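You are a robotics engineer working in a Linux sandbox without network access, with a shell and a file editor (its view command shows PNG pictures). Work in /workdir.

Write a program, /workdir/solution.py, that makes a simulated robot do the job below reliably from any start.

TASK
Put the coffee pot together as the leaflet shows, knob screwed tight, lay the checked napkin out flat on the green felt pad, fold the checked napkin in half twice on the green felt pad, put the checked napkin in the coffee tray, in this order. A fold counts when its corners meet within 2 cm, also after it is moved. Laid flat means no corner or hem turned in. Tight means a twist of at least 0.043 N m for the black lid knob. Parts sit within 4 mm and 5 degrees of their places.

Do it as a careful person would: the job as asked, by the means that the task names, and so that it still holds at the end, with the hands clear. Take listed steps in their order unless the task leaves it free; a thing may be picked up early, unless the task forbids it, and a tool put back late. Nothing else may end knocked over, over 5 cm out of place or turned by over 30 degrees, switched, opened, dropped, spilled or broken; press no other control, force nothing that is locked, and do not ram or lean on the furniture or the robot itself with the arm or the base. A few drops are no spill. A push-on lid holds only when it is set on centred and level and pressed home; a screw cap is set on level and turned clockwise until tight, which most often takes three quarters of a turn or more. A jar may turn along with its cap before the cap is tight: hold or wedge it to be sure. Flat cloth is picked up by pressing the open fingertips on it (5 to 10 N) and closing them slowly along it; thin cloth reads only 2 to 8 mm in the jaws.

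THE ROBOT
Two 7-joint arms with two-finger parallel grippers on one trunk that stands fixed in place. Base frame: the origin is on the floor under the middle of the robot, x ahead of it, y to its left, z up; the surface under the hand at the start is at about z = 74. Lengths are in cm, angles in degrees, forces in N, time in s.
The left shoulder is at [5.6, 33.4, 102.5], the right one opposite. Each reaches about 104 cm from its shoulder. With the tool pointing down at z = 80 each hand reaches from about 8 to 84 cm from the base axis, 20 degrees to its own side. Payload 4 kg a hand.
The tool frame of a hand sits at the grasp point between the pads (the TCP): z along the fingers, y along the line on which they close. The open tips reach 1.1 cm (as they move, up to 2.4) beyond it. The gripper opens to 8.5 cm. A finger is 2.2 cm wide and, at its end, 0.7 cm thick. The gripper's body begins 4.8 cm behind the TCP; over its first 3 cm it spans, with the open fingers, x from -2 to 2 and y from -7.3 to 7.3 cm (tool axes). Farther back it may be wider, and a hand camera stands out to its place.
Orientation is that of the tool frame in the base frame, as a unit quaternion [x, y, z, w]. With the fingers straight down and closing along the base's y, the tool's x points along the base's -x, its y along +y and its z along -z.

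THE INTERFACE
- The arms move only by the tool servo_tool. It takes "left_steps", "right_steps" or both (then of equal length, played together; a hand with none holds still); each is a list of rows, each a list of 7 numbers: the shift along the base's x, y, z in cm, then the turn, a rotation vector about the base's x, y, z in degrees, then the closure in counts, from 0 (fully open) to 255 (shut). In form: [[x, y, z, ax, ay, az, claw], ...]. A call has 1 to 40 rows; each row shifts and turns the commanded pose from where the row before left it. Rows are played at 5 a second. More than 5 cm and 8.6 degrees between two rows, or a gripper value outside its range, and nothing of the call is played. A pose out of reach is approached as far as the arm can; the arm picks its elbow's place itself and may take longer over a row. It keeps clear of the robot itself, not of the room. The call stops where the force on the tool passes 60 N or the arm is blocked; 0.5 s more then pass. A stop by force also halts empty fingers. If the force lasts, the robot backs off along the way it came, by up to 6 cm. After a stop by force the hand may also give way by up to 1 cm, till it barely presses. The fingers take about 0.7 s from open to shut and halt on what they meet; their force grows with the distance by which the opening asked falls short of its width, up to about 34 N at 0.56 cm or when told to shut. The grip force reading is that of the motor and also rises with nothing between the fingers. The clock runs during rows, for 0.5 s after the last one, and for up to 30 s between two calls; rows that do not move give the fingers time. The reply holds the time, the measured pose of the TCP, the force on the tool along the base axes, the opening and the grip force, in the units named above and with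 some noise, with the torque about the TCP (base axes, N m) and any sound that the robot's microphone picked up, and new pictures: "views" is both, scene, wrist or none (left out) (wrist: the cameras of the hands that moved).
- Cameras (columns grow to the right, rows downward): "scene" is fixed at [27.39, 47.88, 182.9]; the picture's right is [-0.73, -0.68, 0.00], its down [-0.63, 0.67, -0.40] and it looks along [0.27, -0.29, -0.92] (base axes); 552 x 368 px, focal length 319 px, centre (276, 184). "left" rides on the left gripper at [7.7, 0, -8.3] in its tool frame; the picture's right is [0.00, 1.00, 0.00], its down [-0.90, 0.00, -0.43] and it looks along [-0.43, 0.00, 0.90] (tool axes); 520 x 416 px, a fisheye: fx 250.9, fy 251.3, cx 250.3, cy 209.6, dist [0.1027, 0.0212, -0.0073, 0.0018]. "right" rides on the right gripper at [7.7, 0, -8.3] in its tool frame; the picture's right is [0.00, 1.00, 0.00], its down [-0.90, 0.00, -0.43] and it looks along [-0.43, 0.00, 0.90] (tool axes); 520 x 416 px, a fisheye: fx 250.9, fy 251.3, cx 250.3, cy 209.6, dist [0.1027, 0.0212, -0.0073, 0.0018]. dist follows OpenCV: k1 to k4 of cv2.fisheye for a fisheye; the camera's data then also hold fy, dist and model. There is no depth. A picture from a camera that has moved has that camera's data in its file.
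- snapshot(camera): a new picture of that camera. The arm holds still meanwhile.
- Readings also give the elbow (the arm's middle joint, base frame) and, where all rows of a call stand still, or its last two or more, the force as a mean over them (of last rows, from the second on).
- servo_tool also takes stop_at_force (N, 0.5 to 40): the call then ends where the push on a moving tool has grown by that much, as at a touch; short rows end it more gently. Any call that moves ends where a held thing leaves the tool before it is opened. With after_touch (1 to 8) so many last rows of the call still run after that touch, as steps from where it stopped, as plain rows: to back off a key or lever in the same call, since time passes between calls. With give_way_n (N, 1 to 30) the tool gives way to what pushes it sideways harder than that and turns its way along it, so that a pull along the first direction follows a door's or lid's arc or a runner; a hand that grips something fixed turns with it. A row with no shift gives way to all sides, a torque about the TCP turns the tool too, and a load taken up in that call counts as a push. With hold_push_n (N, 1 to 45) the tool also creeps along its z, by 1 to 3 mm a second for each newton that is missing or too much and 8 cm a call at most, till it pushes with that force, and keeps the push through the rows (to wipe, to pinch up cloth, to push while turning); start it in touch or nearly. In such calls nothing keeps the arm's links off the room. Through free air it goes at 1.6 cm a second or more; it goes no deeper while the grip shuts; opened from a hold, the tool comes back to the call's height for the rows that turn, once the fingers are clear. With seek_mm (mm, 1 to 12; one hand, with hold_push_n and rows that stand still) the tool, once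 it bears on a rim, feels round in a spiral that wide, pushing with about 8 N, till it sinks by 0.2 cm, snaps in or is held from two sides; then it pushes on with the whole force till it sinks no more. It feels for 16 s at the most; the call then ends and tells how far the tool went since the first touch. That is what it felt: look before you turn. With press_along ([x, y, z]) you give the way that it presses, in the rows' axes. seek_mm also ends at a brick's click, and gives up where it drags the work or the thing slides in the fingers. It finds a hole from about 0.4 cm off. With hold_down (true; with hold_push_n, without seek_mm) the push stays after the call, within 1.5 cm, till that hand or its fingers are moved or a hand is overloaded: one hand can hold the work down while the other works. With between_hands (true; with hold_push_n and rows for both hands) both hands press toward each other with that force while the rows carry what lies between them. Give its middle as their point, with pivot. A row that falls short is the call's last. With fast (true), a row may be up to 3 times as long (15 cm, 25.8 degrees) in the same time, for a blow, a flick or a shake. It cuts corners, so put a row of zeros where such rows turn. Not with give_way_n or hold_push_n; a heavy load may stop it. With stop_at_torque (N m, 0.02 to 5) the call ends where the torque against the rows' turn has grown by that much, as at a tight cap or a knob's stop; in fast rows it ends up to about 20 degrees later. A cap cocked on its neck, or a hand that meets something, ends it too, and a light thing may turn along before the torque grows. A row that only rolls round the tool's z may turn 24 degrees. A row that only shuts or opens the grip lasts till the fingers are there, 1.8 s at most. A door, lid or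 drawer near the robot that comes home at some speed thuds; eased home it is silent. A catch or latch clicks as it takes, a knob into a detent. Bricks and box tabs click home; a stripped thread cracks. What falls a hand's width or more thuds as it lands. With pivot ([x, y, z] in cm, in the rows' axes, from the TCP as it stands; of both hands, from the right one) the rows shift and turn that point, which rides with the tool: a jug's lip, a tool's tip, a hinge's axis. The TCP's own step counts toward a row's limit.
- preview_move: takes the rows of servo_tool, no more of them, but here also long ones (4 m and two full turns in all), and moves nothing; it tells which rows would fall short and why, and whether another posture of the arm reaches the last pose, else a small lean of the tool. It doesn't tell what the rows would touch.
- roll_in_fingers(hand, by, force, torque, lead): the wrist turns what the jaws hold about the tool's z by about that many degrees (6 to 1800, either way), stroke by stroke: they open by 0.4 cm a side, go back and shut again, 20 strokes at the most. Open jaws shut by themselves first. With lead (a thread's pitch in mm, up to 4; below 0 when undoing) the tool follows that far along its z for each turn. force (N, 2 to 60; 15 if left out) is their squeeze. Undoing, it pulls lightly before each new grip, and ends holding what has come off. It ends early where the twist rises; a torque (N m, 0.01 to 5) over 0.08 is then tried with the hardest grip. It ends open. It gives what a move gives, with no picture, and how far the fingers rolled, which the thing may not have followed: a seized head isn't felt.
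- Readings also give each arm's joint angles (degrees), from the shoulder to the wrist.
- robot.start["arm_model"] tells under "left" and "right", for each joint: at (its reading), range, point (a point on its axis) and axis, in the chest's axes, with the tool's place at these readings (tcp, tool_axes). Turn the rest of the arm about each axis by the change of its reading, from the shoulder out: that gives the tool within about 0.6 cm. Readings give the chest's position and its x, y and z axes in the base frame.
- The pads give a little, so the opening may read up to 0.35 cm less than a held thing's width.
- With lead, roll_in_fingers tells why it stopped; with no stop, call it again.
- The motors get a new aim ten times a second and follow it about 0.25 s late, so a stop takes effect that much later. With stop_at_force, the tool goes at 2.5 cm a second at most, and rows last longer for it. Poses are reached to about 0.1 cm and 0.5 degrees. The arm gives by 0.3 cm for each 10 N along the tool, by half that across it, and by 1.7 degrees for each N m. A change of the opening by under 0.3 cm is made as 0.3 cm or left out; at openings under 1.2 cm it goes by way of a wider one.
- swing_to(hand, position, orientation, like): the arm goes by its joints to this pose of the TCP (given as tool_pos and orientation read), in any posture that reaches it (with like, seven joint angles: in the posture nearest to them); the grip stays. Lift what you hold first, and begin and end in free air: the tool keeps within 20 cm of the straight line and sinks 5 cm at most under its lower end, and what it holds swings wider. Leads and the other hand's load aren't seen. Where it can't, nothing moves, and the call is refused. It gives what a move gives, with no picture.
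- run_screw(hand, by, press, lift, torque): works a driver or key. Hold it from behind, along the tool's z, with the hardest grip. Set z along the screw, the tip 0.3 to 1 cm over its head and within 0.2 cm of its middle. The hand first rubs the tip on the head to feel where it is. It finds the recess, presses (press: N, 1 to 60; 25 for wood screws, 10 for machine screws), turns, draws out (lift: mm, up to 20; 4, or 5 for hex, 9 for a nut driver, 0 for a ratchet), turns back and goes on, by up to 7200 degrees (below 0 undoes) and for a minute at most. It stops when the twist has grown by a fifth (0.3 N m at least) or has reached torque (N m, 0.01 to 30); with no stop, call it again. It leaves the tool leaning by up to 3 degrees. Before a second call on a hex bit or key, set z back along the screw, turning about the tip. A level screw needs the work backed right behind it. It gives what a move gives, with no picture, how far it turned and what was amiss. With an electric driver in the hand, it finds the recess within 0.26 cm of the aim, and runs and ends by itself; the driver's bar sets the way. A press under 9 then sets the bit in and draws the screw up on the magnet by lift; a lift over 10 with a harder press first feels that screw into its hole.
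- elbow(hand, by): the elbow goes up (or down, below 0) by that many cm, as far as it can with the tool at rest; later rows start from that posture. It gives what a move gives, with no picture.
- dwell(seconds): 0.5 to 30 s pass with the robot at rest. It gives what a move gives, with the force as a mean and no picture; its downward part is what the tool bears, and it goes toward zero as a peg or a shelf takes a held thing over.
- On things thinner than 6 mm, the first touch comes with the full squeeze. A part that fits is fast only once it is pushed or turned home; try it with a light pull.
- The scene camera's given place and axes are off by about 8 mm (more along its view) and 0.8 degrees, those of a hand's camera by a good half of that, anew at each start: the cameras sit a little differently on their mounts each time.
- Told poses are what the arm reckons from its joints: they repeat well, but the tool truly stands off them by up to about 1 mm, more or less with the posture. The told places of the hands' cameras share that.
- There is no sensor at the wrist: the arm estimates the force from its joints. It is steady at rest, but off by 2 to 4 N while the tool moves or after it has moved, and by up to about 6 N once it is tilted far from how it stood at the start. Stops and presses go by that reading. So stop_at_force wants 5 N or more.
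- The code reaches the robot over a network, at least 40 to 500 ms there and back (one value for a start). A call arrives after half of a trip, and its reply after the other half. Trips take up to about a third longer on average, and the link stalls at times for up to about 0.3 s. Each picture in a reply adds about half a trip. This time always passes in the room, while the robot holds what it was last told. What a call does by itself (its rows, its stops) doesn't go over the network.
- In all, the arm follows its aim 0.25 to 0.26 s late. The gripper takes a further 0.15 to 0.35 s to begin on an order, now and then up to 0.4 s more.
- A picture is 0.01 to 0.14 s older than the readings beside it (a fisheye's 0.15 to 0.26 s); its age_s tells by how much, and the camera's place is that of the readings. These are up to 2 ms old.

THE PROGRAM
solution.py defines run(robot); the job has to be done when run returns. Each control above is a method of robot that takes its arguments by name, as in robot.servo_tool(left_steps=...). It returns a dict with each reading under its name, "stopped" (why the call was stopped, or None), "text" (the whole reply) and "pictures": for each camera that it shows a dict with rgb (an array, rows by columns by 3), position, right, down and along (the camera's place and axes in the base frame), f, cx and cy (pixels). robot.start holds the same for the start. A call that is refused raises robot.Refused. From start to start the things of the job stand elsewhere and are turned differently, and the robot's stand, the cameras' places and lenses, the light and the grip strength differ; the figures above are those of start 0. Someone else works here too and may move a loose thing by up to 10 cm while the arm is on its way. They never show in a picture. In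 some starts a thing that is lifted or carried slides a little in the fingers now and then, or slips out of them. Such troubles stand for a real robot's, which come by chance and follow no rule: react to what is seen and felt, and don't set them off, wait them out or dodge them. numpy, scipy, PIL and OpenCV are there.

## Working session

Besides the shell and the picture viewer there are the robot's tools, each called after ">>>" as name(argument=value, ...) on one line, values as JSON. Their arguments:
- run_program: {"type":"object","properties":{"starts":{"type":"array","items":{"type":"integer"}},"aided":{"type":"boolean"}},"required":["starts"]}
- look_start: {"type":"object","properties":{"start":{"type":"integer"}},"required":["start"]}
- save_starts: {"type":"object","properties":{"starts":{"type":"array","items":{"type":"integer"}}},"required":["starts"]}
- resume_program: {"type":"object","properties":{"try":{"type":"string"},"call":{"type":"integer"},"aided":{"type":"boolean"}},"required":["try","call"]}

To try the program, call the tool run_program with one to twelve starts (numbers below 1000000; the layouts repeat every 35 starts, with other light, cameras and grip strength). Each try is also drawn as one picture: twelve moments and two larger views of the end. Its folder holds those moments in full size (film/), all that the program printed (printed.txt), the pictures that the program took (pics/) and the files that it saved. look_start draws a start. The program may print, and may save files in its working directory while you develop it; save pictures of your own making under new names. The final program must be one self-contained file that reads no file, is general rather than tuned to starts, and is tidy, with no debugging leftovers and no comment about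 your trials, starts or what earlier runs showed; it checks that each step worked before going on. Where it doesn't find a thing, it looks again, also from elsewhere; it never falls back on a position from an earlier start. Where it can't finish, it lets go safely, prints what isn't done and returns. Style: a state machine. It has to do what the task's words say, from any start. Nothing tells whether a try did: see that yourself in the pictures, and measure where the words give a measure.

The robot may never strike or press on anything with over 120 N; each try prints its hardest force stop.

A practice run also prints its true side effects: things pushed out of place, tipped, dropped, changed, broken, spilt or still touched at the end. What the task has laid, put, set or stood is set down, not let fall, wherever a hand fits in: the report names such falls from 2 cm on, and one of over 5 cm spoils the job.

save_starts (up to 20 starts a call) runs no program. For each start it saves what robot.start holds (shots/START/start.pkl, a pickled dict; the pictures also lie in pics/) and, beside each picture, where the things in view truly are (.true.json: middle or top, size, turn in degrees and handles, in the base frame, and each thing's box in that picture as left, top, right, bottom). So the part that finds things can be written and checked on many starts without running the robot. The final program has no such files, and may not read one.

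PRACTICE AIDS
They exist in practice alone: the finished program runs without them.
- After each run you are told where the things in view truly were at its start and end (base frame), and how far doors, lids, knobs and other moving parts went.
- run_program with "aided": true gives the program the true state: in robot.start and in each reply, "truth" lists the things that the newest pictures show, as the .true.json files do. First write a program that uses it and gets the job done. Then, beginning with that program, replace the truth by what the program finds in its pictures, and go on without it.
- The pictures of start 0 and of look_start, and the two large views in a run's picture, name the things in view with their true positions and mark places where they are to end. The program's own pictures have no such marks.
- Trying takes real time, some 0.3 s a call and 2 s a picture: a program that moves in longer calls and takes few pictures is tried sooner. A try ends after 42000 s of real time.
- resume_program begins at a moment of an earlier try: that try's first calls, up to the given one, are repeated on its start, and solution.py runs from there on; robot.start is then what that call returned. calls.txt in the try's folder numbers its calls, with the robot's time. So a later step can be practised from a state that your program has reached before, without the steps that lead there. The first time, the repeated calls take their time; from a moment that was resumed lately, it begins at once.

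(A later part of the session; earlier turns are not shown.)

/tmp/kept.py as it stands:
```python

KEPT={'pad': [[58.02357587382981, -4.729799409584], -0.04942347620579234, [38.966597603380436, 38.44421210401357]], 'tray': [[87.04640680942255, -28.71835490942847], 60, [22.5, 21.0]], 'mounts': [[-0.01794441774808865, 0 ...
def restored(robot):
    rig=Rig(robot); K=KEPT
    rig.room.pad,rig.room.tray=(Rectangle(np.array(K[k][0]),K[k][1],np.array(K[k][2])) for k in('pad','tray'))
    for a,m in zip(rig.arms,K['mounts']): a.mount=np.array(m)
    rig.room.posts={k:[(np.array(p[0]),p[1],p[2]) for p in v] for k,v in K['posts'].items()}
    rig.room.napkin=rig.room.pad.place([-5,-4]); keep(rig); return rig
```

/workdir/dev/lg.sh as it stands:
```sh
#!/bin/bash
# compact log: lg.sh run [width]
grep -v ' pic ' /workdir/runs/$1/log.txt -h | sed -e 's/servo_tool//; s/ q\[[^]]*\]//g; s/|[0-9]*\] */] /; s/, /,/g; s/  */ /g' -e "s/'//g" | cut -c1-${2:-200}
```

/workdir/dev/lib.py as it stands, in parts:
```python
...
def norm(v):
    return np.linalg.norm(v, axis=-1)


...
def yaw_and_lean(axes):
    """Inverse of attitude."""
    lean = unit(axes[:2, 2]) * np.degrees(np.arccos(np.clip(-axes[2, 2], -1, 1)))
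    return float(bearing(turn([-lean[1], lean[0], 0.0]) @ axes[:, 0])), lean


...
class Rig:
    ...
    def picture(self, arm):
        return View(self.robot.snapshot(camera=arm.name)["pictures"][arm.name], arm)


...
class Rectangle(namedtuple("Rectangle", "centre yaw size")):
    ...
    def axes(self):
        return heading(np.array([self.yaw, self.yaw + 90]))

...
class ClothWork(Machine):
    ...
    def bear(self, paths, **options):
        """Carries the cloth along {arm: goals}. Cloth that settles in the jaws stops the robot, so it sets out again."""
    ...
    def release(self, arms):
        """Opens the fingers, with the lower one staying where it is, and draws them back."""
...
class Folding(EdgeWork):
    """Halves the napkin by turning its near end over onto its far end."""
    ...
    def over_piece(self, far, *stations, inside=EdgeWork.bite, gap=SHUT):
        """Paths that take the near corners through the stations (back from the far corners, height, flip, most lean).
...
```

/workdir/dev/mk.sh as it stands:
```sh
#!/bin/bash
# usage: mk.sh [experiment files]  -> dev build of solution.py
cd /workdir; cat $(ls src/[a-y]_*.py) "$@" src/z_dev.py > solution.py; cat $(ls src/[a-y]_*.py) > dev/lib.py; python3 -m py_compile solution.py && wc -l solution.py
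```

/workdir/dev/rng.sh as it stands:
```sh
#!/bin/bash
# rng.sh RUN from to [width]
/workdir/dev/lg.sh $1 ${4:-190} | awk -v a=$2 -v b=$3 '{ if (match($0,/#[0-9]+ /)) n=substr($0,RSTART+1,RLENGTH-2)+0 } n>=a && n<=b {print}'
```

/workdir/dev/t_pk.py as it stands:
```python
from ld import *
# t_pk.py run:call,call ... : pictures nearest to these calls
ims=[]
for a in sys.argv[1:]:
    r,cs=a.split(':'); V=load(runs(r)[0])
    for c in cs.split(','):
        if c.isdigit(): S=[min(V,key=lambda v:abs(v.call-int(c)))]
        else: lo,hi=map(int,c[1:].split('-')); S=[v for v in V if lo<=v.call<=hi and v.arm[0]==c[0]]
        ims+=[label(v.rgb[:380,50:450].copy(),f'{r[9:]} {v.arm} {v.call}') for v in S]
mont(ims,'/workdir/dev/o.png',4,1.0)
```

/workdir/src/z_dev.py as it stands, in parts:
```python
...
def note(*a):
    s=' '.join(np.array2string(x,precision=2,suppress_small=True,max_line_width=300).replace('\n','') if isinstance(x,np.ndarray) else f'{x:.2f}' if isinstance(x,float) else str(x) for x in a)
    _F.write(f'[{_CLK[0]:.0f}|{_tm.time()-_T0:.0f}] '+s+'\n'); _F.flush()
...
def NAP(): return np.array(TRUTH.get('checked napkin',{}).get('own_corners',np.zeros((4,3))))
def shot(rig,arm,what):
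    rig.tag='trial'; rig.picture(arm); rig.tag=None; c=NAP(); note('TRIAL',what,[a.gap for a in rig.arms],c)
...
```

View /workdir/dev/o.png

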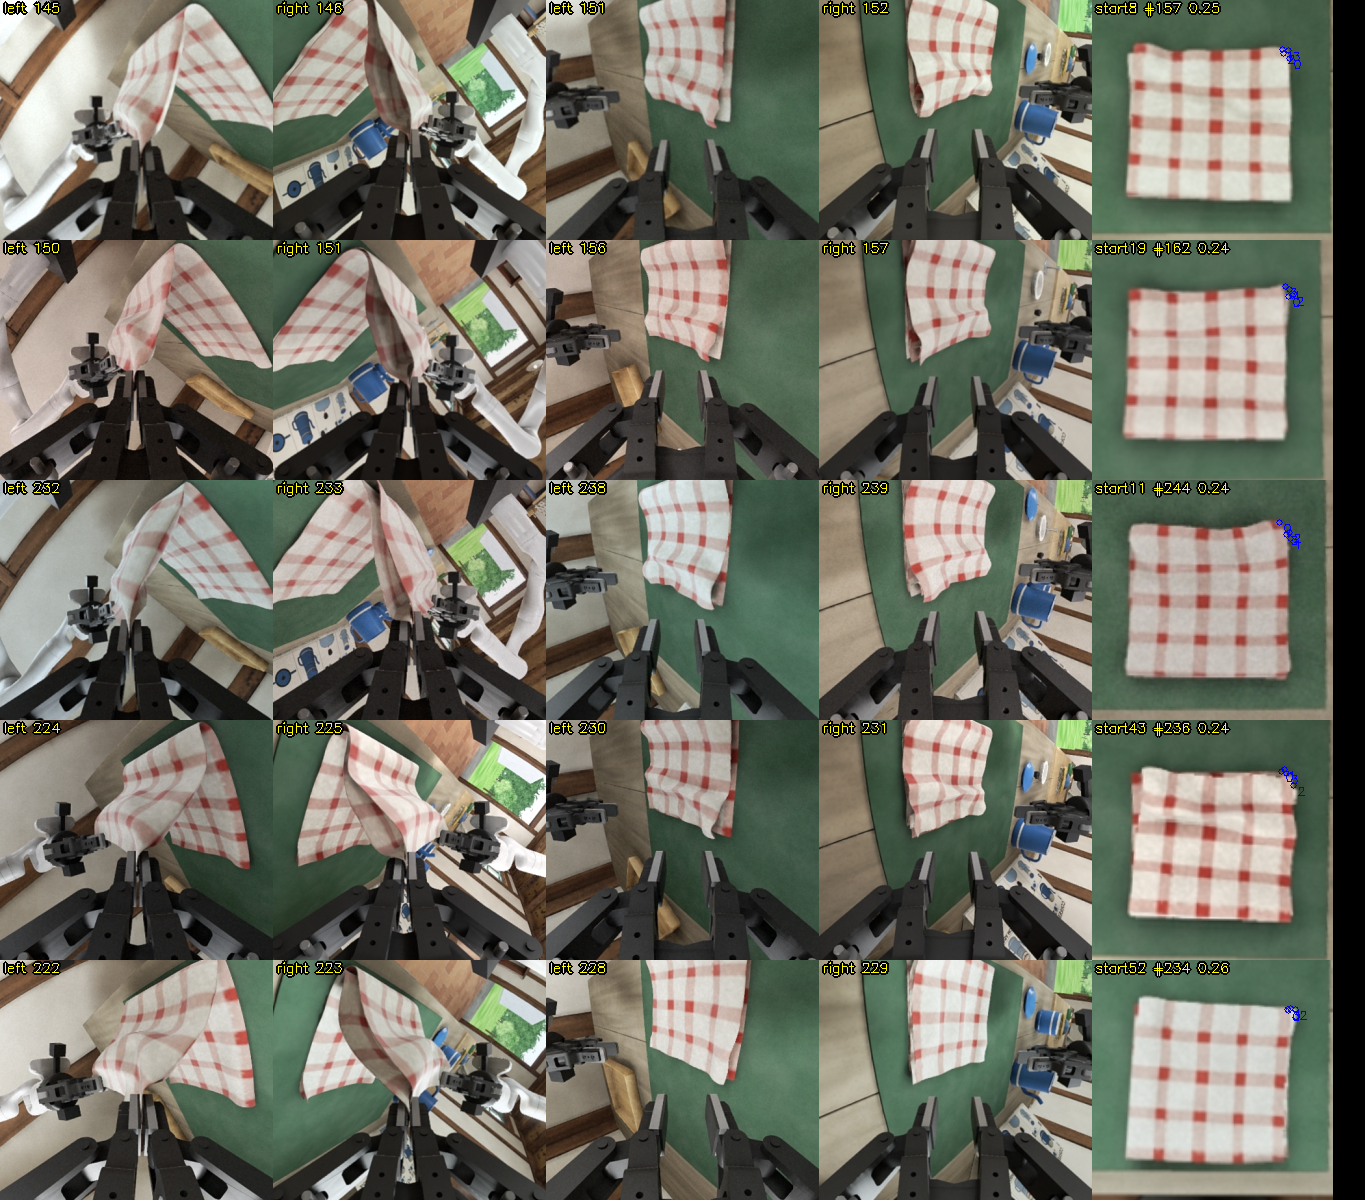

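```bash
cd /workdir/dev; cat x2.py; cat res.sh; ./rng.sh 079_start43 205 232 | cut -c1-260
```

```text
def run(robot):
    rig=restored(robot); F=Folding(rig,0); F.ends=np.array([[35.09,8.46],[34.91,-23.05]])
    far = F.ends + (F.overhang - 1 + 22.3) * F.pad.axes[0]
    for k,st in enumerate(ARC):
        if st is None:
            far=np.array([[57.67,8.55],[57.62,-22.26]]); continue
        F.bear(F.over_piece(far,st),step=1.5,rest=1)
        rig.tag='trial'; rig.picture(rig.right); c=NAP(); note('TRIAL',st,[int(norm(yaw_and_lean(a.axes)[1])) for a in rig.arms],c)
    F.release(F.hands); shot(rig,rig.right,'out')
ARC=[(22.8, 5, 20, 60), (22.3, 17, 70, 75), (17, 15, 90, 75), (13, 13.3, 105, 75),(8.8,11.2,120,75),None,(4.9, 7.9, 132, 75), (1.9, 4.2, 148, 68), (0, 1.0, 172, 56)]
#!/bin/bash
# res.sh RUN file... : dev build for resume_program from RUN
r=$1; shift
{ echo; echo -n "KEPT="; grep -h KEEP /workdir/runs/$r/log.txt | tail -1 | sed 's/.*KEEP //'; cat <<'P'
def restored(robot):
    rig=Rig(robot); K=KEPT
    rig.room.pad,rig.room.tray=(Rectangle(np.array(K[k][0]),K[k][1],np.array(K[k][2])) for k in('pad','tray'))
    for a,m in zip(rig.arms,K['mounts']): a.mount=np.array(m)
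    rig.room.posts={k:[(np.array(p[0]),p[1],p[2]) for p in v] for k,v in K['posts'].items()}
    rig.room.napkin=rig.room.pad.place([-5,-4]); keep(rig); return rig
P
} > /tmp/kept.py; /workdir/dev/mk.sh /tmp/kept.py "$@"
[526] #205 |r [57.66,-6.27,75.8] F[0.9,0.8,1.0] T0.05 g8.36 E-14 
[530] #206 {hold_push_n: 7} |r [50.74,-11.61,75.45] F[2.5,0.7,7.9] T0.01 g8.56 E-17 
[531] #207 |r [50.47,-11.84,79.76] F[-0.6,-0.2,-0.9] T-0.02 g8.36 E-18 STOP stopped in row 2 (right hand): the held thing left the tool; the commanded pose is now the stopped in row 2 (right
[535] #208 |r [43.8,-11.71,106.87] F[1.3,-0.6,-1.6] T-0.09 g8.36 E-29 
[535] drift [ 0.6 -0.9] 0.89
[535] drift [ 0.5 -0.9] 0.93
[535] drift [0.2 0.7] 0.74
[535] drift [-0.1 0.5] 0.87
[535] astray [[0.48 0.25] [0.52 0.09]] [[ 34.8 -3.65] [ 34.83 -19.43]] [[ 65.9 -19.7 74.5] [ 65.8 -20. 75.4] [ 34.9 -18.7 75.8] [ 35.6 -19.2 74.1]]
[535] STATE grip_end 1
[540] #210 swing_to |l [38.13,3.32,98.93] F[0.5,-0.6,3.9] T-0.26 g2.75 E32 
[545] #211 swing_to |r [38.07,-26.53,98.88] F[0.7,2.1,-0.6] T0.02 g8.36 E-42 
[546] #212 |l [36.02,-2.78,80.81] F[-0.8,-2.0,4.4] T0.08 g7.44 E24 |r [36.01,-20.21,80.99] F[1.5,0.3,0.1] T0.25 g7.68 E-49 
[550] #213 |l [35.01,-8.15,73.28] F[1.3,2.4,3.0] T-0.07 g7.52 E14 |r [35.01,-14.99,73.21] F[1.2,-1.5,-0.8] T0.3 g7.44 E-50 
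[550] TRIAL in [7.52,7.44] [[ 65.9 -19.7 74.5] [ 65.8 -20. 75.4] [ 34.9 -18.7 75.8] [ 35.6 -19.2 74.1]]
[555] #216 |l [34.77,-4.58,76.25] F[-0.1,-2.5,3.9] T0.02 g2.16 E20 |r [34.74,-18.38,76.3] F[1.2,0.6,-0.9] T0.11 g2.24 E-50 
[555] TRIAL up [2.16,2.24] [[ 65.9 -19.7 74.5] [ 65.8 -20. 75.4] [ 35.2 -18.4 76.6] [ 35.6 -18.9 75.4]]
[557] #219 |r [34.72,-18.9,75.66] F[0.2,2.5,6.6] T0.01 g0.2 E-51 
[559] #220 |l [34.77,-4.31,75.8] F[-0.7,-4.8,12.3] T-0.12 g0.2 E20 
[559] TRIAL shut [0.2,0.2] [[ 65.9 -19.7 74.5] [ 65.8 -20. 75.4] [ 34.8 -19. 75.7] [ 35.4 -18.9 75.6]]
[559] STATE carry 1
[568] #223 |l [46.81,-4.3,86.43] F[-1.8,-7.4,4.4] T0.16 g0.2 E32 |r [47.01,-19.33,86.42] F[-0.7,5.5,0.6] T0.03 g0.2 E-38 
[568] drift [ 0.5 -0.6] 0.79
[568] drift [ 0.3 -0.3] 0.82
[568] TRIAL top [[ 57.01 -4.37] [ 56.62 -19.85]] [[ 56.4 -19.5 74.5] [ 56.3 -19.8 75.4] [ 46.8 -19.7 86.4] [ 46.8 -19.4 86.3]]
[572] #226 |l [56.23,-4.9,76.94] F[-0.5,-9.1,4.1] T0.02 g0.2 E26 |r [56.05,-19.48,77.05] F[-0.8,6.3,2.9] T0.12 g0.2 E-33 
[572] TRIAL down [0.2,0.2] [[ 57. -19.4 74.5] [ 57. -19.7 75.2] [ 55.8 -19.7 77.3] [ 55.8 -19.4 77.1]]
[575] #229 |l [56.41,-1.72,83.54] F[-0.8,-2.0,2.4] T-0.05 g2.79 E28 |r [56.12,-22.79,83.64] F[0.3,0.0,-1.0] T-0.23 g2.79 E-34 
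[575] TRIAL out [2.79,2.79] [[ 57. -19.5 74.5] [ 57.1 -19.8 74.8] [ 55.4 -20.5 75.6] [ 56.6 -19.8 75.9]]
[578] #232 |l [44.44,1.64,98.02] F[0.4,-1.7,2.2] T-0.18 g2.79 E32 |r [43.9,-25.52,98.03] F[0.9,2.1,-0.4] T0.03 g2.79 E-36 
```

```bash
cd /workdir/dev; cat > x2.py <<'E'

def run(robot):
    rig=restored(robot); F=Folding(rig,1); F.ends=np.array([[34.8,-3.65],[34.83,-19.43]])
    far = F.ends + (F.overhang - 1 + 20.9) * F.pad.axes[0]
    for k,st in enumerate(ARC):
        if st is None:
            far=np.array([[57.01,-4.37],[56.62,-19.85]]); continue
        F.bear(F.over_piece(far,st),step=1.5,rest=1)
        rig.tag='trial'; rig.picture(rig.right); c=NAP(); note('TRIAL',st,[int(norm(yaw_and_lean(a.axes)[1])) for a in rig.arms],c,TRUTH['checked napkin']['corners'])
    F.release(F.hands); shot(rig,rig.right,'out'); note('TRIAL',TRUTH['checked napkin']['corners'])
ARC=[(21.4, 5, 20, 60), (20.9, 17, 70, 75), (17, 15, 95, 75), (13, 13.3, 125, 65),(8.8,11.2,150,60),None,(4.9, 7.9, 162, 55), (1.9, 4.2, 175, 50), (0, 1.0, 179, 50)]
E
./res.sh 079_start43 dev/x2.py
```

```text
2010 solution.py
```

>>> resume_program(try="079_start43", call=220, aided=true)

```text
start 43: the program ran to its end; ended at 580 s after 18 calls; force stops 0; side effects: none; picture: runs/087_start43/film.png
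truly, at the start (base frame, cm): blue enamel pot middle [70.8, 23.2, 80.0], turned 0.0 degrees; filter chamber middle [67.5, 35.0, 78.0], turned -90.0 degrees; coffee tamper middle [74.7, 47.2, 76.7], turned 142.0 degrees; water sieve middle [50.7, 42.6, 74.9], turned 95.0 degrees; enamel lid middle [52.0, 21.6, 75.5], turned -84.0 degrees; black lid knob middle [51.5, 30.7, 75.1], turned 150.0 degrees; checked napkin middle [51.8, -40.8, 75.6], its own corners [[45.0, -32.5, 74.1], [41.5, -40.5, 75.0], [62.3, -44.3, 74.2], [52.2, -35.5, 74.8]], 23% lying open; green felt pad top [58.0, -4.7, 74.4], turned -90.0 degrees; coffee tray top [87.5, -28.6, 74.5], turned -118.0 degrees
truly, at the end (base frame, cm): blue enamel pot middle [70.8, 23.2, 80.0], turned 0.0 degrees; filter chamber middle [67.5, 35.0, 78.0], turned -90.0 degrees; coffee tamper middle [74.7, 47.2, 76.7], turned 142.0 degrees; water sieve middle [50.7, 42.6, 74.9], turned 95.0 degrees; enamel lid middle [52.0, 21.6, 75.5], turned -84.0 degrees; black lid knob middle [51.5, 30.7, 75.1], turned 150.0 degrees; checked napkin middle [48.9, -12.4, 74.7], its own corners [[56.2, -19.4, 74.5], [56.2, -19.8, 74.5], [56.5, -20.1, 74.6], [55.9, -19.9, 75.5]], 25% lying open; green felt pad top [58.0, -4.7, 74.4], turned -90.0 degrees; coffee tray top [87.5, -28.6, 74.5], turned -118.0 degrees; coffee tray middle [87.5, -28.6, 75.5], turned -118.0 degrees; leaflet middle [95.0, 14.0, 87.3], turned -91.0 degrees
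```

```bash
cd /workdir/dev; grep TRIAL ../runs/087_start43/log.txt | cut -c1-260; python3 t_pk.py 087_start43:r0-30
```

```text
[561|181] TRIAL (21.4, 5, 20, 60) [59, 60] [[ 64.5 -19.6  74.5] [ 64.3 -20.   75.4] [ 34.4 -19.4  80.5] [ 35.  -19.4  80.2]] [[64.9, -4.6, 75.1], [34.4, -4.5, 80.0], [34.4, -19.4, 80.5], [64.3, -20.0, 75.4]]
[564|195] TRIAL (20.9, 17, 70, 75) [74, 75] [[ 56.1 -19.5  74.5] [ 55.9 -19.9  75.4] [ 35.2 -20.   91.9] [ 35.2 -19.8  91.5]] [[56.3, -4.5, 75.1], [34.8, -4.3, 91.8], [35.2, -20.0, 91.9], [55.9, -19.9, 75.4]]
[566|205] TRIAL (17, 15, 95, 75) [75, 75] [[ 56.1 -19.5  74.5] [ 56.  -19.8  75.4] [ 38.9 -20.   89.9] [ 38.8 -19.8  89.6]] [[56.3, -4.5, 75.1], [38.4, -4.1, 85.2], [38.6, -19.9, 84.8], [56.0, -19.8, 75.4]]
[569|217] TRIAL (13, 13.3, 125, 65) [65, 64] [[ 56.1 -19.5  74.5] [ 56.  -19.8  75.4] [ 42.8 -19.9  88.7] [ 42.6 -19.7  88.4]] [[56.3, -4.5, 75.1], [39.1, -4.1, 75.2], [39.4, -20.0, 75.7], [56.0, -19.8, 75.4]]
[571|228] TRIAL (8.8, 11.2, 150, 60) [59, 60] [[ 56.1 -19.5  74.5] [ 56.  -19.8  75.4] [ 46.9 -19.8  86.8] [ 46.9 -19.5  86.6]] [[56.3, -4.5, 75.1], [39.4, -4.1, 75.5], [39.5, -19.8, 75.1], [56.0, -19.8, 75.4]]
[573|236] TRIAL (4.9, 7.9, 162, 55) [55, 54] [[ 56.1 -19.5  74.5] [ 56.  -19.8  75.4] [ 51.  -19.9  83.8] [ 51.  -19.6  83.6]] [[56.3, -4.4, 75.1], [40.6, -4.1, 74.6], [40.7, -19.7, 76.1], [56.0, -19.8, 75.4]]
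[574|247] TRIAL (1.9, 4.2, 175, 50) [50, 50] [[ 56.1 -19.5  74.5] [ 56.  -19.8  75.4] [ 53.9 -19.8  80.3] [ 53.9 -19.5  80.2]] [[56.3, -4.4, 75.1], [40.7, -4.1, 74.9], [40.9, -19.8, 74.5], [56.0, -19.8, 75.4]]
[576|258] TRIAL (0, 1.0, 179, 50) [49, 50] [[ 56.1 -19.5  74.5] [ 56.1 -19.9  75.1] [ 55.8 -19.8  77.1] [ 55.8 -19.5  76.9]] [[56.5, -4.3, 74.5], [41.1, -4.1, 75.5], [41.0, -19.8, 75.1], [56.1, -19.9, 75.1]]
[580|269] TRIAL out [2.79, 2.79] [[ 56.2 -19.4  74.5] [ 56.2 -19.8  74.5] [ 56.5 -20.1  74.6] [ 55.9 -19.9  75.5]]
[580|269] TRIAL [[56.2, -4.0, 74.6], [40.9, -4.1, 75.3], [41.0, -19.8, 75.1], [56.5, -20.1, 74.6]]
```

View /workdir/dev/o.png

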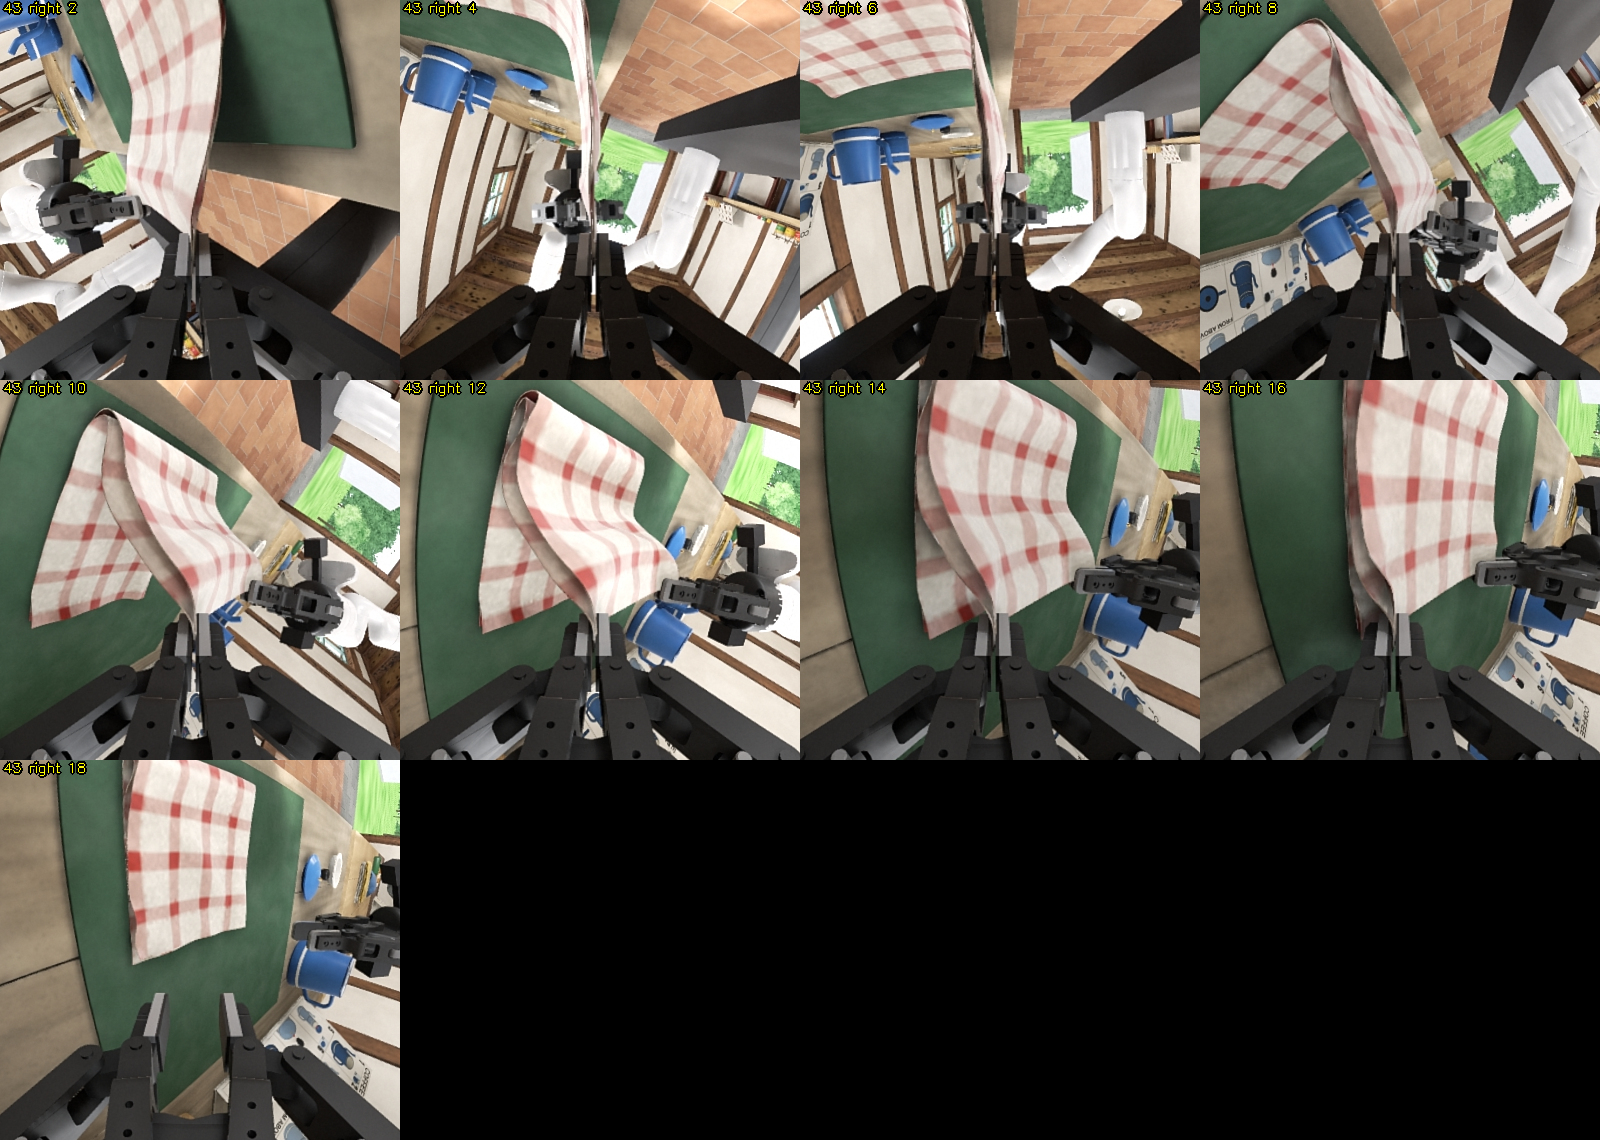

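```bash
cd /workdir/dev; cat > x2.py <<'E'

def run(robot):
    rig=restored(robot); F=Folding(rig,1); F.ends=np.array([[34.8,-3.65],[34.83,-19.43]])
    far = F.ends + (F.overhang - 1 + 20.9) * F.pad.axes[0]
    for k,(st,step) in enumerate(ARC):
        F.bear(F.over_piece(far,*st),step=step,rest=2)
        if st[-1][0]<10: far=np.array([[57.01,-4.37],[56.62,-19.85]])
        rig.tag='trial'; rig.picture(rig.right); c=NAP(); note('TRIAL',st[-1],c,TRUTH['checked napkin']['corners'])
    F.release(F.hands); shot(rig,rig.right,'out'); note('TRIAL',TRUTH['checked napkin']['corners'])
ARC=[([(21.4, 5, 20, 60), (20.9, 17, 70, 75), (17, 15, 95, 75), (13, 13.3, 125, 65),(8.8,11.2,150,60)],1.6),([(4.9, 7.9, 162, 55), (1.9, 4.2, 175, 50), (0, 1.0, 179, 50)],1.1)]
E
./res.sh 079_start43 dev/x2.py
```

```text
2009 solution.py
```

>>> resume_program(try="079_start43", call=220, aided=true)

```text
start 43: the program ran to its end; ended at 574 s after 6 calls; force stops 0; side effects: none; picture: runs/088_start43/film.png
truly, at the start (base frame, cm): blue enamel pot middle [70.8, 23.2, 80.0], turned 0.0 degrees; filter chamber middle [67.5, 35.0, 78.0], turned -90.0 degrees; coffee tamper middle [74.7, 47.2, 76.7], turned 142.0 degrees; water sieve middle [50.7, 42.6, 74.9], turned 95.0 degrees; enamel lid middle [52.0, 21.6, 75.5], turned -84.0 degrees; black lid knob middle [51.5, 30.7, 75.1], turned 150.0 degrees; checked napkin middle [51.8, -40.8, 75.6], its own corners [[45.0, -32.5, 74.1], [41.5, -40.5, 75.0], [62.3, -44.3, 74.2], [52.2, -35.5, 74.8]], 23% lying open; green felt pad top [58.0, -4.7, 74.4], turned -90.0 degrees; coffee tray top [87.5, -28.6, 74.5], turned -118.0 degrees
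truly, at the end (base frame, cm): blue enamel pot middle [70.8, 23.2, 80.0], turned 0.0 degrees; filter chamber middle [67.5, 35.0, 78.0], turned -90.0 degrees; coffee tamper middle [74.7, 47.2, 76.7], turned 142.0 degrees; water sieve middle [50.7, 42.6, 74.9], turned 95.0 degrees; enamel lid middle [52.0, 21.6, 75.5], turned -84.0 degrees; black lid knob middle [51.5, 30.7, 75.1], turned 150.0 degrees; checked napkin middle [50.2, -12.6, 74.8], its own corners [[57.1, -19.3, 74.5], [57.2, -19.7, 74.9], [55.5, -20.4, 75.3], [56.9, -19.7, 75.6]], 24% lying open; green felt pad top [58.0, -4.7, 74.4], turned -90.0 degrees; coffee tray top [87.5, -28.6, 74.5], turned -118.0 degrees; coffee tray middle [87.5, -28.6, 75.5], turned -118.0 degrees; leaflet middle [95.0, 14.0, 87.3], turned -91.0 degrees
```

```bash
cd /workdir/dev; sed -i 's/\],1.6)/],0.5)/;s/\],1.1)/],0.4)/' x2.py; ./res.sh 079_start43 dev/x2.py
```

```text
2009 solution.py
```

>>> resume_program(try="079_start43", call=220, aided=true)

```text
start 43: the program ran to its end; ended at 594 s after 8 calls; force stops 0; side effects: none; picture: runs/089_start43/film.png
truly, at the start (base frame, cm): blue enamel pot middle [70.8, 23.2, 80.0], turned 0.0 degrees; filter chamber middle [67.5, 35.0, 78.0], turned -90.0 degrees; coffee tamper middle [74.7, 47.2, 76.7], turned 142.0 degrees; water sieve middle [50.7, 42.6, 74.9], turned 95.0 degrees; enamel lid middle [52.0, 21.6, 75.5], turned -84.0 degrees; black lid knob middle [51.5, 30.7, 75.1], turned 150.0 degrees; checked napkin middle [51.8, -40.8, 75.6], its own corners [[45.0, -32.5, 74.1], [41.5, -40.5, 75.0], [62.3, -44.3, 74.2], [52.2, -35.5, 74.8]], 23% lying open; green felt pad top [58.0, -4.7, 74.4], turned -90.0 degrees; coffee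 tray top [87.5, -28.6, 74.5], turned -118.0 degrees
truly, at the end (base frame, cm): blue enamel pot middle [70.8, 23.2, 80.0], turned 0.0 degrees; filter chamber middle [67.5, 35.0, 78.0], turned -90.0 degrees; coffee tamper middle [74.7, 47.2, 76.7], turned 142.0 degrees; water sieve middle [50.7, 42.6, 74.9], turned 95.0 degrees; enamel lid middle [52.0, 21.6, 75.5], turned -84.0 degrees; black lid knob middle [51.5, 30.7, 75.1], turned 150.0 degrees; checked napkin middle [49.9, -12.8, 74.8], its own corners [[56.6, -19.5, 74.5], [56.7, -19.9, 74.7], [55.6, -20.7, 76.0], [56.0, -20.0, 76.4]], 24% lying open; green felt pad top [58.0, -4.7, 74.4], turned -90.0 degrees; coffee tray top [87.5, -28.6, 74.5], turned -118.0 degrees; coffee tray middle [87.5, -28.6, 75.5], turned -118.0 degrees; leaflet middle [95.0, 14.0, 87.3], turned -91.0 degrees
```

```bash
cd /workdir/dev; grep TRIAL ../runs/08[89]_start43/log.txt | cut -c28-260
```

```text
:[567|42] TRIAL (8.8, 11.2, 150, 60) [[ 56.5 -19.5  74.5] [ 56.4 -19.8  75.4] [ 46.9 -19.6  86.5] [ 46.8 -19.4  86.4]] [[56.6, -4.4, 75.1], [40.1, -4.2, 75.8], [40.0, -19.9, 75.3], [56.4, -19.8, 75.4]]
:[571|63] TRIAL (0, 1.0, 179, 50) [[ 57.1 -19.3  74.5] [ 57.1 -19.7  75.2] [ 55.9 -19.7  77.2] [ 55.9 -19.5  77.1]] [[56.9, -4.2, 74.7], [42.7, -4.4, 74.4], [42.8, -20.0, 75.9], [57.1, -19.7, 75.2]]
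:[574|73] TRIAL out [2.79, 2.79] [[ 57.1 -19.3  74.5] [ 57.2 -19.7  74.9] [ 55.5 -20.4  75.3] [ 56.9 -19.7  75.6]]
:[574|73] TRIAL [[56.8, -4.0, 74.6], [42.7, -4.3, 74.4], [42.6, -20.0, 75.9], [57.2, -19.7, 74.9]]
:[582|116] TRIAL (8.8, 11.2, 150, 60) [[ 56.1 -19.5  74.5] [ 56.1 -19.8  75.4] [ 46.7 -19.7  86.6] [ 46.6 -19.4  86.4]] [[56.3, -4.4, 75.1], [40.5, -4.2, 74.4], [39.9, -19.9, 75.5], [56.1, -19.8, 75.4]]
:[591|158] TRIAL (0, 1.0, 179, 50) [[ 56.7 -19.4  74.5] [ 56.7 -19.8  75.1] [ 55.9 -19.8  77.3] [ 55.9 -19.5  77.1]] [[56.5, -4.2, 74.7], [42.4, -4.4, 74.4], [42.7, -20.0, 76.0], [56.7, -19.8, 75.1]]
:[594|168] TRIAL out [2.79, 2.79] [[ 56.6 -19.5  74.5] [ 56.7 -19.9  74.7] [ 55.6 -20.7  76. ] [ 56.  -20.   76.4]]
:[594|168] TRIAL [[56.6, -4.2, 74.7], [42.4, -4.4, 74.4], [42.4, -19.9, 76.0], [56.7, -19.9, 74.7]]
```

```bash
cd /workdir/dev; sed -i '/^ARC=/d' x2.py; cat >> x2.py <<'E'
ARC=[([(21.4, 5, 20, 60), (20.9, 17, 70, 75), (17, 15, 95, 75), (13, 13.3, 125, 65),(8.8,11.2,150,60)],1.6),([(6.8, 9.6, 156, 57)],1.1),([(4.9, 7.9, 162, 55)],1.1),([(3.4, 6, 168, 52)],1.1),([(1.9, 4.2, 175, 50)],1.1),([(0, 1.0, 179, 50)],1.1)]
E
./res.sh 079_start43 dev/x2.py
```

```text
2009 solution.py
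```

>>> resume_program(try="079_start43", call=220, aided=true)

```text
start 43: the program ran to its end; ended at 579 s after 14 calls; force stops 0; side effects: none; picture: runs/090_start43/film.png
truly, at the start (base frame, cm): blue enamel pot middle [70.8, 23.2, 80.0], turned 0.0 degrees; filter chamber middle [67.5, 35.0, 78.0], turned -90.0 degrees; coffee tamper middle [74.7, 47.2, 76.7], turned 142.0 degrees; water sieve middle [50.7, 42.6, 74.9], turned 95.0 degrees; enamel lid middle [52.0, 21.6, 75.5], turned -84.0 degrees; black lid knob middle [51.5, 30.7, 75.1], turned 150.0 degrees; checked napkin middle [51.8, -40.8, 75.6], its own corners [[45.0, -32.5, 74.1], [41.5, -40.5, 75.0], [62.3, -44.3, 74.2], [52.2, -35.5, 74.8]], 23% lying open; green felt pad top [58.0, -4.7, 74.4], turned -90.0 degrees; coffee tray top [87.5, -28.6, 74.5], turned -118.0 degrees
truly, at the end (base frame, cm): blue enamel pot middle [70.8, 23.2, 80.0], turned 0.0 degrees; filter chamber middle [67.5, 35.0, 78.0], turned -90.0 degrees; coffee tamper middle [74.7, 47.2, 76.7], turned 142.0 degrees; water sieve middle [50.7, 42.6, 74.9], turned 95.0 degrees; enamel lid middle [52.0, 21.6, 75.5], turned -84.0 degrees; black lid knob middle [51.5, 30.7, 75.1], turned 150.0 degrees; checked napkin middle [50.2, -12.5, 74.8], its own corners [[57.0, -19.4, 74.5], [57.1, -19.8, 74.9], [56.1, -20.3, 75.8], [56.5, -19.8, 76.4]], 23% lying open; green felt pad top [58.0, -4.7, 74.4], turned -90.0 degrees; coffee tray top [87.5, -28.6, 74.5], turned -118.0 degrees; coffee tray middle [87.5, -28.6, 75.5], turned -118.0 degrees; leaflet middle [95.0, 14.0, 87.3], turned -91.0 degrees
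```

```bash
cd /workdir/dev; grep TRIAL ../runs/090_start43/log.txt | cut -c1-260;  python3 t_pk.py 090_start43:r0-30
```

```text
[567|40] TRIAL (8.8, 11.2, 150, 60) [[ 56.5 -19.5  74.5] [ 56.4 -19.8  75.4] [ 46.9 -19.6  86.5] [ 46.8 -19.4  86.4]] [[56.6, -4.4, 75.1], [40.1, -4.2, 75.8], [40.0, -19.9, 75.3], [56.4, -19.8, 75.4]]
[569|49] TRIAL (6.8, 9.6, 156, 57) [[ 56.5 -19.5  74.5] [ 56.4 -19.8  75.4] [ 49.1 -19.8  85.4] [ 49.1 -19.6  85.2]] [[56.6, -4.4, 75.1], [40.9, -4.2, 74.7], [40.3, -19.8, 75.7], [56.4, -19.8, 75.4]]
[570|56] TRIAL (4.9, 7.9, 162, 55) [[ 56.5 -19.5  74.5] [ 56.4 -19.8  75.4] [ 51.  -19.9  83.7] [ 50.9 -19.6  83.6]] [[56.6, -4.4, 75.1], [41.1, -4.2, 75.2], [41.1, -19.8, 76.0], [56.4, -19.8, 75.4]]
[572|65] TRIAL (3.4, 6, 168, 52) [[ 56.5 -19.5  74.5] [ 56.4 -19.8  75.3] [ 52.4 -19.8  82. ] [ 52.4 -19.5  81.9]] [[56.6, -4.4, 75.1], [41.6, -4.2, 75.7], [41.3, -19.8, 74.7], [56.4, -19.8, 75.3]]
[574|75] TRIAL (1.9, 4.2, 175, 50) [[ 56.5 -19.5  74.5] [ 56.4 -19.8  75.3] [ 54.  -19.8  80.4] [ 54.  -19.5  80.2]] [[56.6, -4.4, 75.2], [42.4, -4.2, 74.4], [41.7, -19.8, 75.5], [56.4, -19.8, 75.3]]
[576|84] TRIAL (0, 1.0, 179, 50) [[ 57.1 -19.3  74.5] [ 57.1 -19.7  75.2] [ 55.9 -19.7  77.2] [ 55.9 -19.5  77.1]] [[57.0, -4.2, 74.7], [42.8, -4.3, 74.4], [42.8, -19.9, 76.0], [57.1, -19.7, 75.2]]
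[579|94] TRIAL out [2.79, 2.79] [[ 57.  -19.4  74.5] [ 57.1 -19.8  74.9] [ 56.1 -20.3  75.8] [ 56.5 -19.8  76.4]]
[579|94] TRIAL [[56.9, -4.1, 74.6], [42.8, -4.3, 74.4], [42.7, -19.9, 76.0], [57.1, -19.8, 74.9]]
```

View /workdir/dev/o.png

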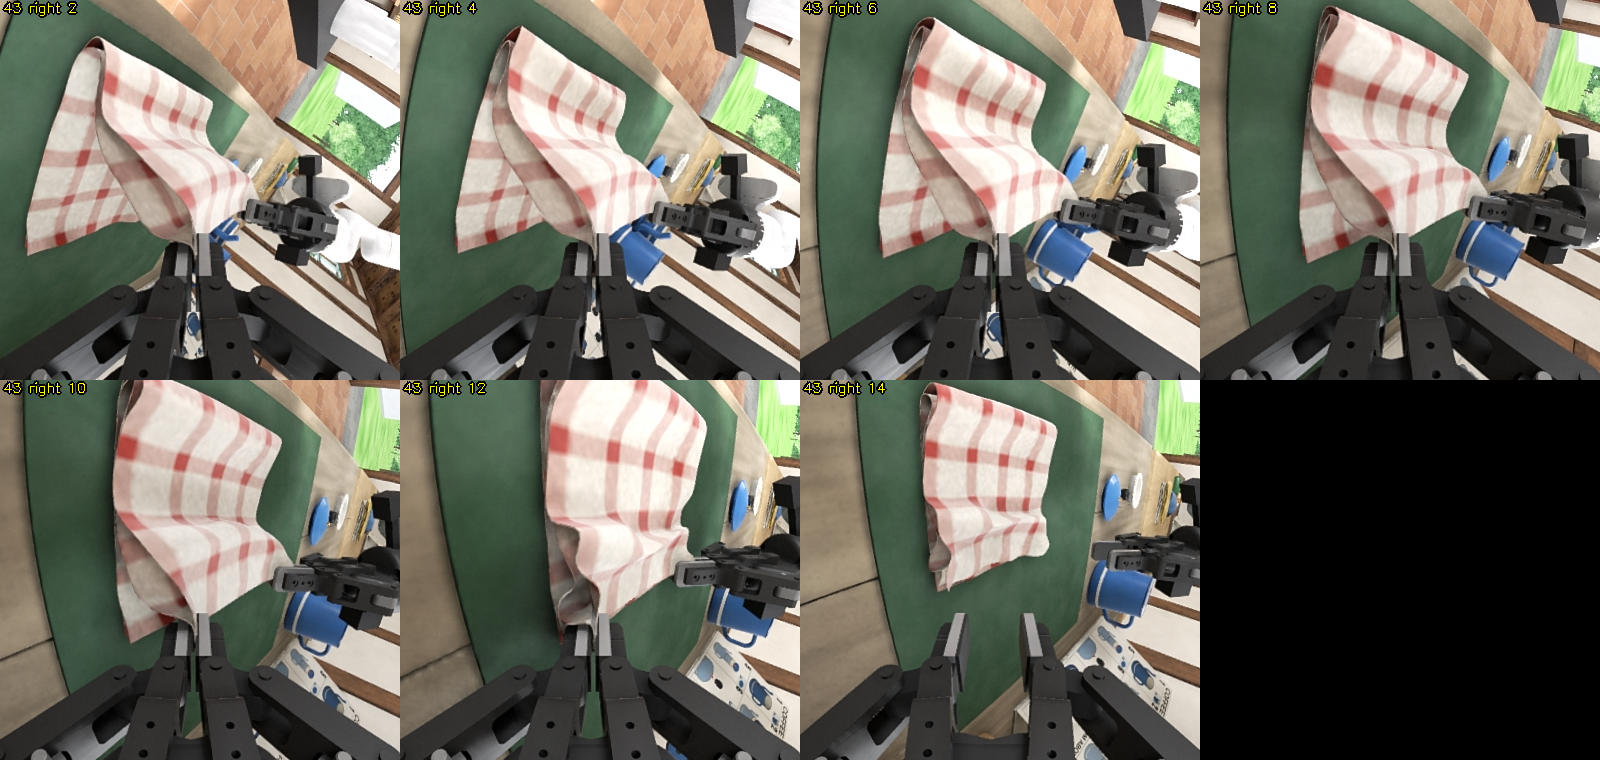

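```bash
cd /workdir/dev; sed -i '/^ARC=/d' x2.py; cat >> x2.py <<'E'
ARC=[([(21.4, 5, 20, 60), (20.9, 17, 70, 75), (17, 14.3, 95, 75), (13, 12, 125, 65),(9.5,9,145,60)],1.5),([(4.9, 4.8, 165, 55)],1),([(1.9, 2.4, 177, 50),(0, 1.2, 179, 50)],1)]
E
./res.sh 079_start43 dev/x2.py
```

```text
2009 solution.py
```

>>> resume_program(try="079_start43", call=220, aided=true)

```text
start 43: the program ran to its end; ended at 576 s after 8 calls; force stops 0; side effects: none; picture: runs/091_start43/film.png
truly, at the start (base frame, cm): blue enamel pot middle [70.8, 23.2, 80.0], turned 0.0 degrees; filter chamber middle [67.5, 35.0, 78.0], turned -90.0 degrees; coffee tamper middle [74.7, 47.2, 76.7], turned 142.0 degrees; water sieve middle [50.7, 42.6, 74.9], turned 95.0 degrees; enamel lid middle [52.0, 21.6, 75.5], turned -84.0 degrees; black lid knob middle [51.5, 30.7, 75.1], turned 150.0 degrees; checked napkin middle [51.8, -40.8, 75.6], its own corners [[45.0, -32.5, 74.1], [41.5, -40.5, 75.0], [62.3, -44.3, 74.2], [52.2, -35.5, 74.8]], 23% lying open; green felt pad top [58.0, -4.7, 74.4], turned -90.0 degrees; coffee tray top [87.5, -28.6, 74.5], turned -118.0 degrees
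truly, at the end (base frame, cm): blue enamel pot middle [70.8, 23.2, 80.0], turned 0.0 degrees; filter chamber middle [67.5, 35.0, 78.0], turned -90.0 degrees; coffee tamper middle [74.7, 47.2, 76.7], turned 142.0 degrees; water sieve middle [50.7, 42.6, 74.9], turned 95.0 degrees; enamel lid middle [52.0, 21.6, 75.5], turned -84.0 degrees; black lid knob middle [51.5, 30.7, 75.1], turned 150.0 degrees; checked napkin middle [50.7, -12.6, 74.7], its own corners [[57.5, -19.4, 74.5], [57.6, -19.9, 74.6], [58.5, -20.5, 74.5], [57.8, -20.1, 75.6]], 26% lying open; green felt pad top [58.0, -4.7, 74.4], turned -90.0 degrees; coffee tray top [87.5, -28.6, 74.5], turned -118.0 degrees; coffee tray middle [87.5, -28.6, 75.5], turned -118.0 degrees; leaflet middle [95.0, 14.0, 87.3], turned -91.0 degrees
```

```bash
cd /workdir/dev; sed -i '/^ARC=/d' x2.py; cat >> x2.py <<'E'
ARC=[([(21.4, 5, 20, 60), (20.9, 17, 70, 75), (17, 13.3, 95, 75), (13, 10.3, 130, 60),(9.5,7,155,55)],1.5),([(4.9, 3.2, 172, 50)],1),([(1.9, 2, 177, 50),(0, 1.2, 179, 50)],1)]
E
./res.sh 079_start43 dev/x2.py
```

```text
2009 solution.py
```

>>> resume_program(try="079_start43", call=220, aided=true)

```text
start 43: the program ran to its end; ended at 576 s after 8 calls; force stops 0; side effects: none; picture: runs/092_start43/film.png
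truly, at the start (base frame, cm): blue enamel pot middle [70.8, 23.2, 80.0], turned 0.0 degrees; filter chamber middle [67.5, 35.0, 78.0], turned -90.0 degrees; coffee tamper middle [74.7, 47.2, 76.7], turned 142.0 degrees; water sieve middle [50.7, 42.6, 74.9], turned 95.0 degrees; enamel lid middle [52.0, 21.6, 75.5], turned -84.0 degrees; black lid knob middle [51.5, 30.7, 75.1], turned 150.0 degrees; checked napkin middle [51.8, -40.8, 75.6], its own corners [[45.0, -32.5, 74.1], [41.5, -40.5, 75.0], [62.3, -44.3, 74.2], [52.2, -35.5, 74.8]], 23% lying open; green felt pad top [58.0, -4.7, 74.4], turned -90.0 degrees; coffee tray top [87.5, -28.6, 74.5], turned -118.0 degrees
truly, at the end (base frame, cm): blue enamel pot middle [70.8, 23.2, 80.0], turned 0.0 degrees; filter chamber middle [67.5, 35.0, 78.0], turned -90.0 degrees; coffee tamper middle [74.7, 47.2, 76.7], turned 142.0 degrees; water sieve middle [50.7, 42.6, 74.9], turned 95.0 degrees; enamel lid middle [52.0, 21.6, 75.5], turned -84.0 degrees; black lid knob middle [51.5, 30.7, 75.1], turned 150.0 degrees; checked napkin middle [50.1, -12.1, 74.7], its own corners [[56.3, -20.0, 74.5], [56.4, -20.5, 74.5], [56.8, -20.5, 74.5], [55.7, -20.4, 75.6]], 26% lying open; green felt pad top [58.0, -4.7, 74.4], turned -90.0 degrees; coffee tray top [87.5, -28.6, 74.5], turned -118.0 degrees; coffee tray middle [87.5, -28.6, 75.5], turned -118.0 degrees; leaflet middle [95.0, 14.0, 87.3], turned -91.0 degrees
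```

```bash
cd /workdir/dev; grep TRIAL ../runs/09[12]_start43/log.txt | cut -c28-260;  python3 t_pk.py 091_start43:r0-30 092_start43:r0-30
```

```text
:[567|46] TRIAL (9.5, 9, 145, 60) [[ 56.4 -19.5  74.5] [ 56.3 -19.8  75.4] [ 46.1 -19.7  84.3] [ 46.  -19.4  84.1]] [[56.6, -4.5, 75.1], [39.2, -4.1, 74.4], [38.8, -19.8, 75.7], [56.3, -19.8, 75.4]]
:[570|59] TRIAL (4.9, 4.8, 165, 55) [[ 56.4 -19.5  74.5] [ 56.3 -19.8  75.4] [ 51.  -19.8  80.7] [ 50.9 -19.5  80.6]] [[56.6, -4.5, 75.1], [40.8, -4.1, 74.4], [40.5, -19.8, 75.9], [56.3, -19.8, 75.4]]
:[572|74] TRIAL (0, 1.2, 179, 50) [[ 57.6 -19.4  74.5] [ 57.5 -19.7  75.3] [ 55.9 -19.8  77.3] [ 55.9 -19.5  77.2]] [[57.4, -4.2, 74.7], [43.3, -4.3, 74.4], [42.8, -19.9, 75.7], [57.5, -19.7, 75.3]]
:[576|85] TRIAL out [2.79, 2.79] [[ 57.5 -19.4  74.5] [ 57.6 -19.9  74.6] [ 58.5 -20.5  74.5] [ 57.8 -20.1  75.6]]
:[576|85] TRIAL [[58.6, -4.8, 74.9], [43.2, -4.3, 74.4], [42.8, -19.9, 75.7], [58.5, -20.5, 74.5]]
:[568|41] TRIAL (9.5, 7, 155, 55) [[ 56.4 -19.5  74.5] [ 56.3 -19.8  75.4] [ 46.  -19.5  82.5] [ 46.  -19.2  82.3]] [[56.7, -4.5, 75.1], [37.8, -4.2, 74.8], [37.8, -19.8, 75.9], [56.3, -19.8, 75.4]]
:[570|54] TRIAL (4.9, 3.2, 172, 50) [[ 56.4 -19.5  74.5] [ 56.3 -19.8  75.4] [ 50.9 -19.7  79.3] [ 50.9 -19.4  79.1]] [[56.7, -4.5, 75.1], [40.6, -4.1, 75.9], [40.1, -19.8, 75.5], [56.3, -19.8, 75.4]]
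:[573|68] TRIAL (0, 1.2, 179, 50) [[ 56.2 -19.9  74.5] [ 56.3 -20.3  75.1] [ 55.9 -19.7  77.3] [ 55.9 -19.5  77.2]] [[43.7, -2.9, 75.7], [41.3, -18.4, 74.8], [56.3, -20.3, 75.1], [58.6, -5.1, 74.9]]
:[576|77] TRIAL out [2.79, 2.79] [[ 56.3 -20.   74.5] [ 56.4 -20.5  74.5] [ 56.8 -20.5  74.5] [ 55.7 -20.4  75.6]]
:[576|77] TRIAL [[43.3, -2.9, 75.3], [41.2, -18.4, 74.5], [56.8, -20.5, 74.5], [58.6, -4.9, 74.8]]
```

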